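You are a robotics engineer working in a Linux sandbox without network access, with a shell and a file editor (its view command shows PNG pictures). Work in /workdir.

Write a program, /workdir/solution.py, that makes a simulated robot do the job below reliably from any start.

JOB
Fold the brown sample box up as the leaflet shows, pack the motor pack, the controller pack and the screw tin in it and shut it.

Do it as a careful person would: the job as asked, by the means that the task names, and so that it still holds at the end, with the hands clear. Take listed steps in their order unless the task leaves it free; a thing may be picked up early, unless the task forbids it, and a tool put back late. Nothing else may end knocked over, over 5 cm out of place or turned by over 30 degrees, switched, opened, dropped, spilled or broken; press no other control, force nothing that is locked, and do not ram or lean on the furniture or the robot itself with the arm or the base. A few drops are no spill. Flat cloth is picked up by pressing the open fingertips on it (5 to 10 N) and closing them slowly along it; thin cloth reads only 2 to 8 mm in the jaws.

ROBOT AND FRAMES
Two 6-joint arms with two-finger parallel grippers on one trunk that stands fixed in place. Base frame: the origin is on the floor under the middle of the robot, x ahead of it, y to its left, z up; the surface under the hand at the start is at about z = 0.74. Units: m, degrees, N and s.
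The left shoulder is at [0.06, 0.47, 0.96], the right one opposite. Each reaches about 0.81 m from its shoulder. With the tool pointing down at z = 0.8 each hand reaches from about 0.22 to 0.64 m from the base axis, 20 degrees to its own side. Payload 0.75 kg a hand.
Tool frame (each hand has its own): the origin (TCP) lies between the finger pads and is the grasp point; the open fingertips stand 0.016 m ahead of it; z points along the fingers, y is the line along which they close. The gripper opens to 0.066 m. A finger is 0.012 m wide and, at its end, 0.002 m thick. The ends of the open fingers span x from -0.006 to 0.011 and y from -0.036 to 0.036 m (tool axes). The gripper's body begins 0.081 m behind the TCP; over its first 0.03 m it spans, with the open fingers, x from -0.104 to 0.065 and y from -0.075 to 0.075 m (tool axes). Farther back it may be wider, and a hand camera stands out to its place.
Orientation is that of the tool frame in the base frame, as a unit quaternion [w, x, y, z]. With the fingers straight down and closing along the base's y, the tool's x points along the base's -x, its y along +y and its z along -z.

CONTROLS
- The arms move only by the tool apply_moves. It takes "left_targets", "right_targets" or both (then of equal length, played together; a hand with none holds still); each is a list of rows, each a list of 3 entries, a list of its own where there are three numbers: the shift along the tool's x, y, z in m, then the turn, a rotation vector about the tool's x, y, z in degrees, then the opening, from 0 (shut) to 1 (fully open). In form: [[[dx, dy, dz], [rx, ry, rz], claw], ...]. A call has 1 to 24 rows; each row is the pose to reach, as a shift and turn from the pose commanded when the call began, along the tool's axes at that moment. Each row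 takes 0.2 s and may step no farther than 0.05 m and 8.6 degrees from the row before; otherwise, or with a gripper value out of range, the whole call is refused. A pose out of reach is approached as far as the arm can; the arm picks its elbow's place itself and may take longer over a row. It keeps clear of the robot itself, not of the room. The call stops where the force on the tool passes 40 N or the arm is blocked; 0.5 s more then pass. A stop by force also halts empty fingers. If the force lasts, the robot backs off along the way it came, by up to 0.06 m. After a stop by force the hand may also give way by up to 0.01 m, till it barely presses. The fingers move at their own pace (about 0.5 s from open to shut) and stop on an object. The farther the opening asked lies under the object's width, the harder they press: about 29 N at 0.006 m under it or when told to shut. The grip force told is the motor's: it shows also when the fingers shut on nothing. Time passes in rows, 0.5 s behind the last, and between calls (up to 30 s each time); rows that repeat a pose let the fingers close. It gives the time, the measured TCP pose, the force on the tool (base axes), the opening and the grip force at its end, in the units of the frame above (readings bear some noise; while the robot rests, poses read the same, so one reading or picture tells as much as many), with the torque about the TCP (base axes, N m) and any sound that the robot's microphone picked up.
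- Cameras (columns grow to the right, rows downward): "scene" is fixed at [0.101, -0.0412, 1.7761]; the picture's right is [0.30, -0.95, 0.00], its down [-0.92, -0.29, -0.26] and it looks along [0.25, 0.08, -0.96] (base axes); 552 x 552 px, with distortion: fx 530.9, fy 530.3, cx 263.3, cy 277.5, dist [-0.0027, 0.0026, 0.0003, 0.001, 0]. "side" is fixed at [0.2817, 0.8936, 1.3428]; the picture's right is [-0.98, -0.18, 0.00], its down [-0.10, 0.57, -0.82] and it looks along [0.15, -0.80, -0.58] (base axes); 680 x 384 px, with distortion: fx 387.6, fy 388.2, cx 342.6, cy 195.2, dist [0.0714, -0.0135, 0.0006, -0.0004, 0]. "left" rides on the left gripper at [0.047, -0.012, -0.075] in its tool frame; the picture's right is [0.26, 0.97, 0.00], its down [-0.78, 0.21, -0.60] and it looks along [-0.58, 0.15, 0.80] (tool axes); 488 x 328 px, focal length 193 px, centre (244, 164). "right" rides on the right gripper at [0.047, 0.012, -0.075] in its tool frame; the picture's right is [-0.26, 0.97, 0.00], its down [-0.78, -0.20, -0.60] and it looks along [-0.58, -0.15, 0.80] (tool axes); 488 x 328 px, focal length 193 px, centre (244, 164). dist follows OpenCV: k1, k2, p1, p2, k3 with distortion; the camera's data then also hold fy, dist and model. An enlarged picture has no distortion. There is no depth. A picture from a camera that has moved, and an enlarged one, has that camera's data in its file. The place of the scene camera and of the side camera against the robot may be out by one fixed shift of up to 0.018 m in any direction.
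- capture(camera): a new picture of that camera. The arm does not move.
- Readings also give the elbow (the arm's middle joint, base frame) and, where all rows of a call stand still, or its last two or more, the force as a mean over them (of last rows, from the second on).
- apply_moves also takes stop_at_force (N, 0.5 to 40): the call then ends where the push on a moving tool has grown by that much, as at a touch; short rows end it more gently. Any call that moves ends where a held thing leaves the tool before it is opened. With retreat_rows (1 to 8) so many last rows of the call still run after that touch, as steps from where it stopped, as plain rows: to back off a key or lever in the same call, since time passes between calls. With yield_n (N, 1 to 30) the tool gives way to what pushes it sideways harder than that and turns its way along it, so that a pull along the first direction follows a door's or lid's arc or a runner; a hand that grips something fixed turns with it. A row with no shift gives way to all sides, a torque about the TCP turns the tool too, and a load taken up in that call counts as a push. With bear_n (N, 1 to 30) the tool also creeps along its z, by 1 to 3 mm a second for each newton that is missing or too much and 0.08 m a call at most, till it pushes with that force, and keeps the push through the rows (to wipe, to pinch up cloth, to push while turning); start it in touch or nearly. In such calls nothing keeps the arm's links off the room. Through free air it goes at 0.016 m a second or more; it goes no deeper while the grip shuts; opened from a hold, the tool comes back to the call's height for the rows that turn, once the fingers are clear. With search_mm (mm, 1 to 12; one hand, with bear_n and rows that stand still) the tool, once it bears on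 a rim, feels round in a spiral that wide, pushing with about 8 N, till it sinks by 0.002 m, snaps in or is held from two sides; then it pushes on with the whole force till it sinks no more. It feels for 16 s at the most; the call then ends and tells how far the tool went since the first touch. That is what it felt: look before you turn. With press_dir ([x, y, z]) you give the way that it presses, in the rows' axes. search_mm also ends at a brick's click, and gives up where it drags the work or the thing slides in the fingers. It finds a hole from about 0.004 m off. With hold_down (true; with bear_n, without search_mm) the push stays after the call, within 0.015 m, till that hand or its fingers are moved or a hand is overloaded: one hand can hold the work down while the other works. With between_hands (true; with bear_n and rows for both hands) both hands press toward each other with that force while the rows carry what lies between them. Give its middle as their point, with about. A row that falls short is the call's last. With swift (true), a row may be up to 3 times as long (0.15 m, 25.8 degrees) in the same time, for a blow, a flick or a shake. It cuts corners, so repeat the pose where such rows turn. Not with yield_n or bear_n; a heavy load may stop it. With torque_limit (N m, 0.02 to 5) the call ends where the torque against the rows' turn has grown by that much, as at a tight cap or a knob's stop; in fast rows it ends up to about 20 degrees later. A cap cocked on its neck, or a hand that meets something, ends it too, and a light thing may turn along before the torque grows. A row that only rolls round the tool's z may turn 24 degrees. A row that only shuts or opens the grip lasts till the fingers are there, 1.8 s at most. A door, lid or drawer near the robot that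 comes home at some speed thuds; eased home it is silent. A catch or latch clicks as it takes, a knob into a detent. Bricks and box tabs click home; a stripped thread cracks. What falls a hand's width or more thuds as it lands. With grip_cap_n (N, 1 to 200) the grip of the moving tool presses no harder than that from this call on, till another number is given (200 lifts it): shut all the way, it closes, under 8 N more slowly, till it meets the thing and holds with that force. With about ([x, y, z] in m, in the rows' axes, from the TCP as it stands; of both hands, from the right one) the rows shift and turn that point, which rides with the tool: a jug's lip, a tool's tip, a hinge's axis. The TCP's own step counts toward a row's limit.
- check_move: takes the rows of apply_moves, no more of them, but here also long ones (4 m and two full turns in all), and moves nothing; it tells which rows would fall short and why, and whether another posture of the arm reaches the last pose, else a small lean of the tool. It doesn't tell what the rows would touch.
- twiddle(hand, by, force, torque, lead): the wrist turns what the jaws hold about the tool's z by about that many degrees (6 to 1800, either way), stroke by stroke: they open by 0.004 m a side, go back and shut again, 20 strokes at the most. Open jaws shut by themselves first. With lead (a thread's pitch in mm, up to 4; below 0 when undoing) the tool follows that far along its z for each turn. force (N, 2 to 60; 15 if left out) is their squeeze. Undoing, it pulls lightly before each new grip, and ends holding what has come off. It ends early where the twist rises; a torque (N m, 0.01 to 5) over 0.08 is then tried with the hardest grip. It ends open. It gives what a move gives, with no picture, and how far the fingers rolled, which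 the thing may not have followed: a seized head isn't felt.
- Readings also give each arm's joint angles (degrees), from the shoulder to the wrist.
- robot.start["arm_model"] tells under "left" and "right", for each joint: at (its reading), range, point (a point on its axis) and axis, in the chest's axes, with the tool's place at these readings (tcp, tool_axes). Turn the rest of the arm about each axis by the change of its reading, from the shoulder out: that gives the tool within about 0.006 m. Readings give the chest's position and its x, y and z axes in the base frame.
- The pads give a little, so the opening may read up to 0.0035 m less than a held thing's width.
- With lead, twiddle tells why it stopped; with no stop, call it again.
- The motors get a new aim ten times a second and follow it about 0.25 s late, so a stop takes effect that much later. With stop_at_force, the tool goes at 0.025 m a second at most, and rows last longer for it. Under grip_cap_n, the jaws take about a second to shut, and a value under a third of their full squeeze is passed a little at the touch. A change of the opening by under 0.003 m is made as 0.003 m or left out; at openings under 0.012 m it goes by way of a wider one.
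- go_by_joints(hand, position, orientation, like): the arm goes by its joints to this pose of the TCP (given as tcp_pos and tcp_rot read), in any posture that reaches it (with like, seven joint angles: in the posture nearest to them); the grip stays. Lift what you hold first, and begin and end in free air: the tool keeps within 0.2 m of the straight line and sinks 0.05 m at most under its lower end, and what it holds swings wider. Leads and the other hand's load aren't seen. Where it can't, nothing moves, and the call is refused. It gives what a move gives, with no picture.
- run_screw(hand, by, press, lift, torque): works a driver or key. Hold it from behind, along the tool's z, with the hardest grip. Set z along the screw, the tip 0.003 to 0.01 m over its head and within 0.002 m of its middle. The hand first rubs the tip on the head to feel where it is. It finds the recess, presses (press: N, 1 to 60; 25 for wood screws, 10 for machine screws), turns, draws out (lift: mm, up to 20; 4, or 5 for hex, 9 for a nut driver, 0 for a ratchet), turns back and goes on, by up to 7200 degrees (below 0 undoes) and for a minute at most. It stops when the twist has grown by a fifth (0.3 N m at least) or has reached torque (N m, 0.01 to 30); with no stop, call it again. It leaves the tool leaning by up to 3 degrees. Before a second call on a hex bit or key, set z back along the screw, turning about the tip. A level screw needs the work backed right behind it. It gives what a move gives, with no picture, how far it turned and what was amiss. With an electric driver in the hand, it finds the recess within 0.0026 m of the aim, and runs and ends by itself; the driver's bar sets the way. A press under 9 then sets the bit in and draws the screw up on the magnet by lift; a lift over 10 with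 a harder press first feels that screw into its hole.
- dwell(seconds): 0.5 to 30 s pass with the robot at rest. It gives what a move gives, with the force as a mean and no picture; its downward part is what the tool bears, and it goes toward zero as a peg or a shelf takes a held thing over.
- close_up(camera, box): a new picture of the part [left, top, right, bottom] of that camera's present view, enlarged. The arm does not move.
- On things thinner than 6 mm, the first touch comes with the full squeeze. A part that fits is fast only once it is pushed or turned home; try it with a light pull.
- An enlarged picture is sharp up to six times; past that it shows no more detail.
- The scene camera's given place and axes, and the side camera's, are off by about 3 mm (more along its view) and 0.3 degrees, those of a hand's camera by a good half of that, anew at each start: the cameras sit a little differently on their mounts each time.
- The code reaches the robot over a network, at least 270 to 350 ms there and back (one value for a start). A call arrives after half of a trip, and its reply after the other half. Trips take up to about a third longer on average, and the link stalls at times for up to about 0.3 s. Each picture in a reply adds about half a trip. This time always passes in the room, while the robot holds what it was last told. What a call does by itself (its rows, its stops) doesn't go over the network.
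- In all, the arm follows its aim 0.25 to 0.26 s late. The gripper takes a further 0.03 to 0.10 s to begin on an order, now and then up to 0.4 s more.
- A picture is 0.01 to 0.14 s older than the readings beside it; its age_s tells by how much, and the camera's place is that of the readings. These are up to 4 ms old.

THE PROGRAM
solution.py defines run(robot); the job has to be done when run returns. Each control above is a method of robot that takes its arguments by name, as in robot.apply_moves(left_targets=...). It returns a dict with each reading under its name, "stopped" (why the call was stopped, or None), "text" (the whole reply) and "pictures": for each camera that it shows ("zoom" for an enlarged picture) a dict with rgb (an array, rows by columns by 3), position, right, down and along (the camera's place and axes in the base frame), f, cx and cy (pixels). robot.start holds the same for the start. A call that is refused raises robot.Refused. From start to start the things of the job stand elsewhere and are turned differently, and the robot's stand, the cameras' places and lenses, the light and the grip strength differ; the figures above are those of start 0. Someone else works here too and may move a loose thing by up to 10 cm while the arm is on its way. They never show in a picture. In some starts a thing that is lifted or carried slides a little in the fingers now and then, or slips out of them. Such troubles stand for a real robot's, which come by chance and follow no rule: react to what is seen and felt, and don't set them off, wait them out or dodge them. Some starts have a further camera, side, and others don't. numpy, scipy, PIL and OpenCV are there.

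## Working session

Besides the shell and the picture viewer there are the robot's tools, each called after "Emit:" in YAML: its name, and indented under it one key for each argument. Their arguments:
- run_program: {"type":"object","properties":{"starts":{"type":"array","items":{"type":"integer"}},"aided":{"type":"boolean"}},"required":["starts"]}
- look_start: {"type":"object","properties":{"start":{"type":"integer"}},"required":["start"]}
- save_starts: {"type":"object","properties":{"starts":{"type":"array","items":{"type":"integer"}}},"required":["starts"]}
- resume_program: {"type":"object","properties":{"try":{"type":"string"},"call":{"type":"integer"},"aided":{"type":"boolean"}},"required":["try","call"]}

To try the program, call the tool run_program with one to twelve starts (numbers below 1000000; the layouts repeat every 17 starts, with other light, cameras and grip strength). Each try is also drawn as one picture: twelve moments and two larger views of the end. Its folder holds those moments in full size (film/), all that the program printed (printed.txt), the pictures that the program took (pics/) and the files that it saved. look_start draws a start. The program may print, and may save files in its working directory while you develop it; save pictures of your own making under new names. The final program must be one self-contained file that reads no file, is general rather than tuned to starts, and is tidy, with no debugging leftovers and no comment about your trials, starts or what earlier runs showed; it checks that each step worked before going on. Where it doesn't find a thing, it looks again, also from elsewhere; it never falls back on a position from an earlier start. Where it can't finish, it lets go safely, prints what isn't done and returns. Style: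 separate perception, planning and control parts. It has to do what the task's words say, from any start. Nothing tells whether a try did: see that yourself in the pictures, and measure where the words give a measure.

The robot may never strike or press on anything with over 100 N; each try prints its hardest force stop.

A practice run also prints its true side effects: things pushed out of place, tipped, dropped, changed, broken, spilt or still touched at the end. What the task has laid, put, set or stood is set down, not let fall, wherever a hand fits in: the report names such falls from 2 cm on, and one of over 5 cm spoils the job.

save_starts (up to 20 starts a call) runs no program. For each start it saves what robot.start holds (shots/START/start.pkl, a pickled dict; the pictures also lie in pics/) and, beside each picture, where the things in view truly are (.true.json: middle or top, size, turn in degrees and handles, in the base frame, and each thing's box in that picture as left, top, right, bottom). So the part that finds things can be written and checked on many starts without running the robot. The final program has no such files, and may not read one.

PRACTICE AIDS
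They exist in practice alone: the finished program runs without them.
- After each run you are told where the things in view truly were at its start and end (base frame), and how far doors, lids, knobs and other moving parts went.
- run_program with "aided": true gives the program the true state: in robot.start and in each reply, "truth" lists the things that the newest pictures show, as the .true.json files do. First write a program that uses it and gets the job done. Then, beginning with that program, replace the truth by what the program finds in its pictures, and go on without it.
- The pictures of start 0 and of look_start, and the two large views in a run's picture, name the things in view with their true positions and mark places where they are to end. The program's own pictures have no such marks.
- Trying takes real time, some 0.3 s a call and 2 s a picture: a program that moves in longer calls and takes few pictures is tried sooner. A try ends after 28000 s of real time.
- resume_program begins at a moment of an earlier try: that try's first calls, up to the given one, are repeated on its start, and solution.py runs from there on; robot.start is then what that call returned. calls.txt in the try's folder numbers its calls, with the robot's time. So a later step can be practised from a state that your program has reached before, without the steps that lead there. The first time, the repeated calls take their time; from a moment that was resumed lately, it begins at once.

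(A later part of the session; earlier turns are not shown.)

```bash
cd /workdir; ls; ls dev; wc -l dev/*.py; cat dev/core.py
```

```text
dev
pics
runs
shots
solution.py
start0
tools_truth.py
v
__pycache__
chain2d.py
core.py
dry.py
kin.py
lib.py
mont.py
outline.py
plot.py
sk.py
vis.py
   29 dev/chain2d.py
  175 dev/core.py
   32 dev/dry.py
   25 dev/kin.py
  104 dev/lib.py
   22 dev/mont.py
   49 dev/outline.py
   11 dev/plot.py
  340 dev/sk.py
   16 dev/vis.py
  803 total
import numpy as np, pickle
from scipy.spatial.transform import Rotation as Rot
from lib import qR,rv,vr,Rx,Ry,Rz,DOWN,A,unit,toolR,sd,cd
from kin import Kin,IDX
import outline as ol
TIP=A(0.002,0,0.016)
HANDS=('left','right')
def grav(K,q):
    p,R,P,X=K.fk(q); ms=[(1.2,(P[1]+P[2])/2,1),(1.0,(P[2]+P[4])/2,2),(.4,P[4],3),(.9,p-.12*R[:,2],5)]
    return np.array([sum(np.cross(c-P[i],[0,0,-9.8*m])@X[i] for m,c,j in ms if j>=i) for i in range(6)])
GS=np.array([0,.002,.002,.006,.006,0])
KP=np.array([120,220,140,80,80,20.])
class Arm:
    def __init__(s,h,model):
        s.h=h; s.K=Kin(model); s.par=np.zeros(18); s.q=s.K.q0.copy(); s.cmd=None; s.grip=1.; s.trim=np.zeros(3); s.s=np.zeros(6); s.lag=np.zeros(6); s.F=np.zeros(3); s.off=TIP
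    def lead(s,q,side,F,comp=1.):
        g=grav(s.K,q); p,R,P,X=s.K.fk(q)
        fr=np.radians([.25,.15+.055*abs(g[1]),.4,.1,.14,.3]); bias=np.radians(-.115)*g*[0,1,1,0,0,0]
        return q+bias+fr*side*comp+s.lag+np.cross(X,p+R@s.off-P)@F/KP
    def dq(s,q): return s.par[:6]*np.radians(2)+s.par[6:12]*GS*grav(s.K,q)
    def true(s,p,R,q):
        a,B,_,_=s.K.fk(q); c,D,_,_=s.K.fk(q+s.dq(q)); E=D@B.T
        return p+c-a+s.trim,E@R
    def motor(s,p,R,q):
        qt,e=s.K.ik(p-s.trim,R,q+s.dq(q)); qm=qt-s.dq(q); qm=qt-s.dq(qm); a,B,_,_=s.K.fk(qm)
        marg=np.degrees(np.minimum(qm-s.K.lim[:,0],s.K.lim[:,1]-qm)).min()
        return a,B,qm,e,marg
class Plan(Exception): pass
class Bot:
    def __init__(s,robot,resume=None):
        s.r=robot; s.last=robot.start; s.n=0; s.hist={}
        if resume:
            st=pickle.load(open(f'/workdir/runs/{resume[0]}/state.pkl','rb'))
            s.hist={k:v for k,v in st.items() if k<=resume[1]}
            s.arm,s.mem,s.truth=pickle.loads(st[resume[1]]); s.n=resume[1]
            s.cams=pickle.load(open(f'/workdir/runs/{resume[0]}/cams.pkl','rb'))
            if 'left_tcp_pos' not in s.last: s.last=s.mem['last']
        else:
            s.arm={h:Arm(h,robot.start['arm_model'][h]) for h in HANDS}; s.mem={}; s.truth={}
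            for h in HANDS: s.arm[h].cmd=s.read(h)
            s.cams={k:{a:(b if a!='rgb' else b.shape) for a,b in v.items()} for k,v in robot.start['pictures'].items()}
        pickle.dump(s.cams,open('cams.pkl','wb'))
        s.take(robot.start)
    def take(s,r):
        for t in r.get('truth') or []:
            t=dict(t); t['n']=s.n; s.truth[t['name'].replace('brown sample box','').strip() or 'box']=t
    def call(s,name,**k):
        r=getattr(s.r,name)(**k); s.n+=1
        if 'left_tcp_pos' in r: s.last=r; s.mem['last']={k:v for k,v in r.items() if k not in('pictures','truth','text')}
        s.take(r); s.save(); return r
    def save(s):
        s.hist[s.n]=pickle.dumps((s.arm,s.mem,s.truth)); pickle.dump(s.hist,open('state.pkl','wb'))
    def read(s,h): return np.array(s.last[h+'_tcp_pos'],float),qR(s.last[h+'_tcp_rot'])
    def joints(s,h): return np.radians(np.array(s.last[h+'_joint angles'])[IDX])
    def pose(s,h): return s.arm[h].true(*s.read(h),s.joints(h))
    def aim(s,h): a=s.arm[h]; return a.true(*a.K.fk(a.q)[:2],a.q)
    def force(s,h): return np.array(s.last.get(h+'_mean force',s.last[h+'_wrist_force']),float)
    def rows(s,h,wps,step,ang,comp=1.):
        a=s.arm[h]; p,R=s.aim(h); g=a.grip; out=[]; q=a.q; side=a.s; F=a.F
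        for w in wps:
            t=np.array(w[0],float) if w[0] is not None else p; S=w[1] if w[1] is not None else R
            g2=w[2] if len(w)>2 and w[2] is not None else g
            F2=np.array(w[3],float) if len(w)>3 and w[3] is not None else F
            d=vr(R.T@S)
            n=max(1,int(np.ceil(max(np.linalg.norm(t-p)/step,np.linalg.norm(d)/ang,np.linalg.norm(F2-F)/4)-1e-9)))
            for i in range(1,n+1):
                m,M,q2,e,marg=a.motor(p+(t-p)*i/n,R@rv(d*i/n),q)
                if e>5e-4 or marg<1 or np.abs(q2-q).max()>.7: raise Plan(f'{h} cannot reach {p+(t-p)*i/n} e={e:.4f} q={np.degrees(q2).round()} from {np.degrees(q).round()}')
                side=np.clip(side+(q2-q)/np.radians(.08),-1,1); q=q2; Fi=F+(F2-F)*i/n
                m,M=a.K.fk(a.lead(q,side,Fi,comp))[:2]
                out.append((m,M,g+(g2-g)*i/n,q,side,Fi))
            p,R,g,F=t,S,g2,F2
        return out
    def move(s,step=0.025,ang=6,hold=0,comp=1.,**kw):
        P={h:s.rows(h,kw.pop(h),min(step,.033),min(ang,6.5),comp) for h in HANDS if h in kw}
        for h in P:
            (p,R),(p1,R1)=s.arm[h].cmd,P[h][0][:2]
            if np.linalg.norm(p1-p)>.049 or np.linalg.norm(vr(R.T@R1))>8.4: P[h].insert(0,((p+p1)/2,R@rv(vr(R.T@R1)/2),*P[h][0][2:]))
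        N=max(len(v) for v in P.values())+hold
        for h in P: P[h]+=[P[h][-1]]*(N-len(P[h]))
        for i in range(0,N,24):
            a={}
            for h in P:
                p0,R0=s.arm[h].cmd
                a[h+'_targets']=[[list(map(float,R0.T@(p-p0))),list(map(float,vr(R0.T@R))),float(np.clip(g,0,1))] for p,R,g,*_ in P[h][i:i+24]]
            r=s.call('apply_moves',**a,**kw)
            for h in P:
                a=s.arm[h]; p,R,a.grip,a.q,a.s,a.F=P[h][i:i+24][-1]; a.cmd=(p,R)
            if r['stopped']:
                print('STOP',s.n,r['stopped'])
                for h in P: a=s.arm[h]; a.q=s.mq(h); a.cmd=a.K.fk(a.lead(a.q,a.s,a.F))[:2]; a.dirty=1
                s.save(); return r
            s.save()
        return r
    def mq(s,h): return s.arm[h].K.ik(*s.read(h),s.joints(h))[0]
    def learn(s,h,gain=.8):
        a=s.arm[h]; a.lag=np.zeros(6); p,R=s.read(h); e,E=a.K.fk(s.model_rest(h))[:2]
        a.cmd=(a.cmd[0]+gain*(p-e),rv(gain*vr(R@E.T))@a.cmd[1]); return np.linalg.norm(p-e)
    def model_rest(s,h):
        a=s.arm[h]; return a.K.ik(*a.cmd,a.q)[0]-(a.lead(a.q,a.s,a.F)-a.q)
    def err(s,h,off=TIP):
        p,R=s.pose(h); c,C=s.aim(h); return np.round((p+R@off-c-C@off)*1000,1)
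    def best_q(s,h,p,R):
        a=s.arm[h]; best=None
        for j4 in(0,60,-60):
          for j6 in(-120,0,120):
            m,M,q,e,marg=a.motor(p,R,np.radians([40,20,90,j4,60,j6])); m,M,q,e,marg=a.motor(p,R,q)
            if e<5e-4 and marg>2 and abs(q[0])<2.2:
                c=abs(q[3])+(q[4]<0)*1+.2*abs(q[5])
                if best is None or c<best[0]: best=(c,m,M,q)
        if best is None: raise Plan(f'{h} no posture for {p} {R}')
        return best[1:]
    def jump(s,h,w):
        m,M,q=s.best_q(h,w[0],w[1]); x=Rot.from_matrix(M).as_quat(); d=np.degrees(q)
        r=s.call('go_by_joints',hand=h,position=list(map(float,m)),orientation=[float(x[i]) for i in(3,0,1,2)],like=[float(v) for v in(d[0],d[1],0,d[2],d[3],d[4],d[5])])
        if r['stopped']: print('JUMP',r['stopped'])
        s.arm[h].cmd=(m,M); s.arm[h].q=q; s.arm[h].s=np.zeros(6); s.save()
        if len(w)>2 and w[2] is not None and abs(w[2]-s.arm[h].grip)>.01: s.move(**{h:[(None,None,w[2])]})
    def go(s,h,w,**k):
        try:
            q=s.rows(h,[w],.03,7)[-1][3]
            if np.abs(q-s.best_q(h,w[0],w[1])[2]).max()>.3: raise Plan
            s.move(**{h:[w]},**k)
        except Plan: s.jump(h,w)
    def settle(s,h,w,it=3,tol=0.0008,mask=(1,1,1)):
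        for _ in range(it):
            m,M=s.pose(h); e=(w[0]+w[1]@TIP-m-M@TIP)*mask
            if np.linalg.norm(e)<tol: break
            p,R=s.aim(h); s.move(**{h:[(p+e*.9,R)]})
    def cap(s,cam):
        r=s.call('capture',camera=cam); s.save(); return r['pictures'][cam]
    def zoom(s,cam,box):
        r=s.call('close_up',camera=cam,box=[float(b) for b in box]); s.save(); return r['pictures']['zoom']
    def zoom_at(s,cam,p,half):
        c=s.cams[cam]
        d=np.array(p)-c['position']; z=d@c['along']; u=c['cx']+c['f']*(d@c['right'])/z; v=c['cy']+c['f']*(d@c['down'])/z
        H,W=c['rgb'][:2]; w=min(c['f']*half/z*(W/H)**.5,W/2); hh=w*H/W
        u=np.clip(u,w,W-w); v=np.clip(v,hh,H-hh)
        return s.zoom(cam,[u-w,v-hh,u+w,v+hh])
    def ang(s):
        b=s.truth['box']
        nm=lambda k:{'lid':'lid','lid flap':'flap','left lid wing':'Lw','right lid wing':'Rw'}.get(k) or ''.join(w[0] for w in k.split()).upper()
        return f"box {b['centre']} {b['yaw']} t{b['tilt']} "+' '.join(f"{nm(k)}={t['now']:.0f}"+('' if t['n']==s.n else '?') for k,t in sorted(s.truth.items()) if 'now' in t and abs(t['now'])>0.5)
class Fr:
    def __init__(s,c,yaw): s.o=A(c[0],c[1],0.74); s.R=Rz(yaw); s.yaw=yaw
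    def w(s,p,R,g=None,off=TIP,F=None):
        R=s.R@R; return (s.o+s.R@np.array(p,float)-R@off,R,g,None if F is None else s.R@np.array(F,float))
    def tip(s,b,h,off=TIP):
        p,R=b.pose(h); return np.round(s.R.T@(p+R@off-s.o)*1000,1)
    def P(s,p): return s.o+s.R@np.array(p,float)
def fin(sign,g=1.): return A(.002,sign*.033*g,.016)
def calibrate(b,F,views):
    obs=[]
    for h in HANDS:
        a=b.arm[h]
        for w in views[h]:
            try: b.go(h,w,step=.045,ang=8.3)
            except Plan as e: print(e); continue
            c=b.cap(h); r=ol.fit_cam(c,F.o,F.R)
            if r is None or r[2]<40 or r[3]>.3: print('bad view',h,r and r[2:4]); continue
            q=b.joints(h); p,R,P,X=a.K.fk(q); J=np.vstack([np.cross(X,c['position']-P).T,X.T])
            M=np.zeros((6,39)); k=18*HANDS.index(h)
            M[:,k:k+18]=np.hstack([J*np.radians(2),J*grav(a.K,q)*GS,np.block([[R*.0015,np.zeros((3,3))],[np.zeros((3,3)),R*np.radians(.2)]])])
            M[0,36]=M[1,37]=-.0005; M[:3,38]=-np.cross([0,0,1],c['position']-F.o)*.006; M[5,38]=-.006
            W=np.linalg.inv(np.linalg.cholesky(r[1]+np.diag([.0004]*3+[.0015]*3)**2)); obs.append((W@M,W@r[0]))
        b.go(h,PARK[h],step=.045,ang=8.3)
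    M=np.vstack([o[0] for o in obs]); y=np.concatenate([o[1] for o in obs]); x=np.linalg.solve(M.T@M+np.eye(39),M.T@y)
    print('calib chi',np.mean((y-M@x)**2),len(obs),x.round(1))
    b.arm['left'].par=x[:18]; b.arm['right'].par=x[18:36]
    return Fr(F.o[:2]+x[36:38]*.0005,F.yaw+np.degrees(x[38]*.006))
PARK={'left':(A(.3,.47,1.02),DOWN,1),'right':(A(.32,-.3,1.0),DOWN,1)}
def views(F):
    def v(p,ty,tx,roll): return (A(F.o[0]+p[0],F.o[1]+p[1],.74+p[2]),Rx(ty)@Ry(tx)@DOWN@Rz(roll),1)
    return {'left':[v((-.02,.15,.14),0,0,-70),v((-.03,.1,.1),-15,15,0),v((0,.08,.12),-10,0,90),v((0,.0,.1),-40,10,70),v((-.02,-.05,.1),-45,20,0),v((0,-.06,.13),-30,0,-80),v((.03,.1,.13),-25,-10,-100)],
            'right':[v((-.02,-.17,.14),10,0,70),v((-.03,-.1,.12),30,15,0),v((0,-.1,.12),25,0,-60),v((0,-.03,.1),45,10,-80),v((-.02,.02,.1),50,20,0),v((0,0,.13),40,0,80),v((.02,-.1,.13),30,-10,100)]}
```

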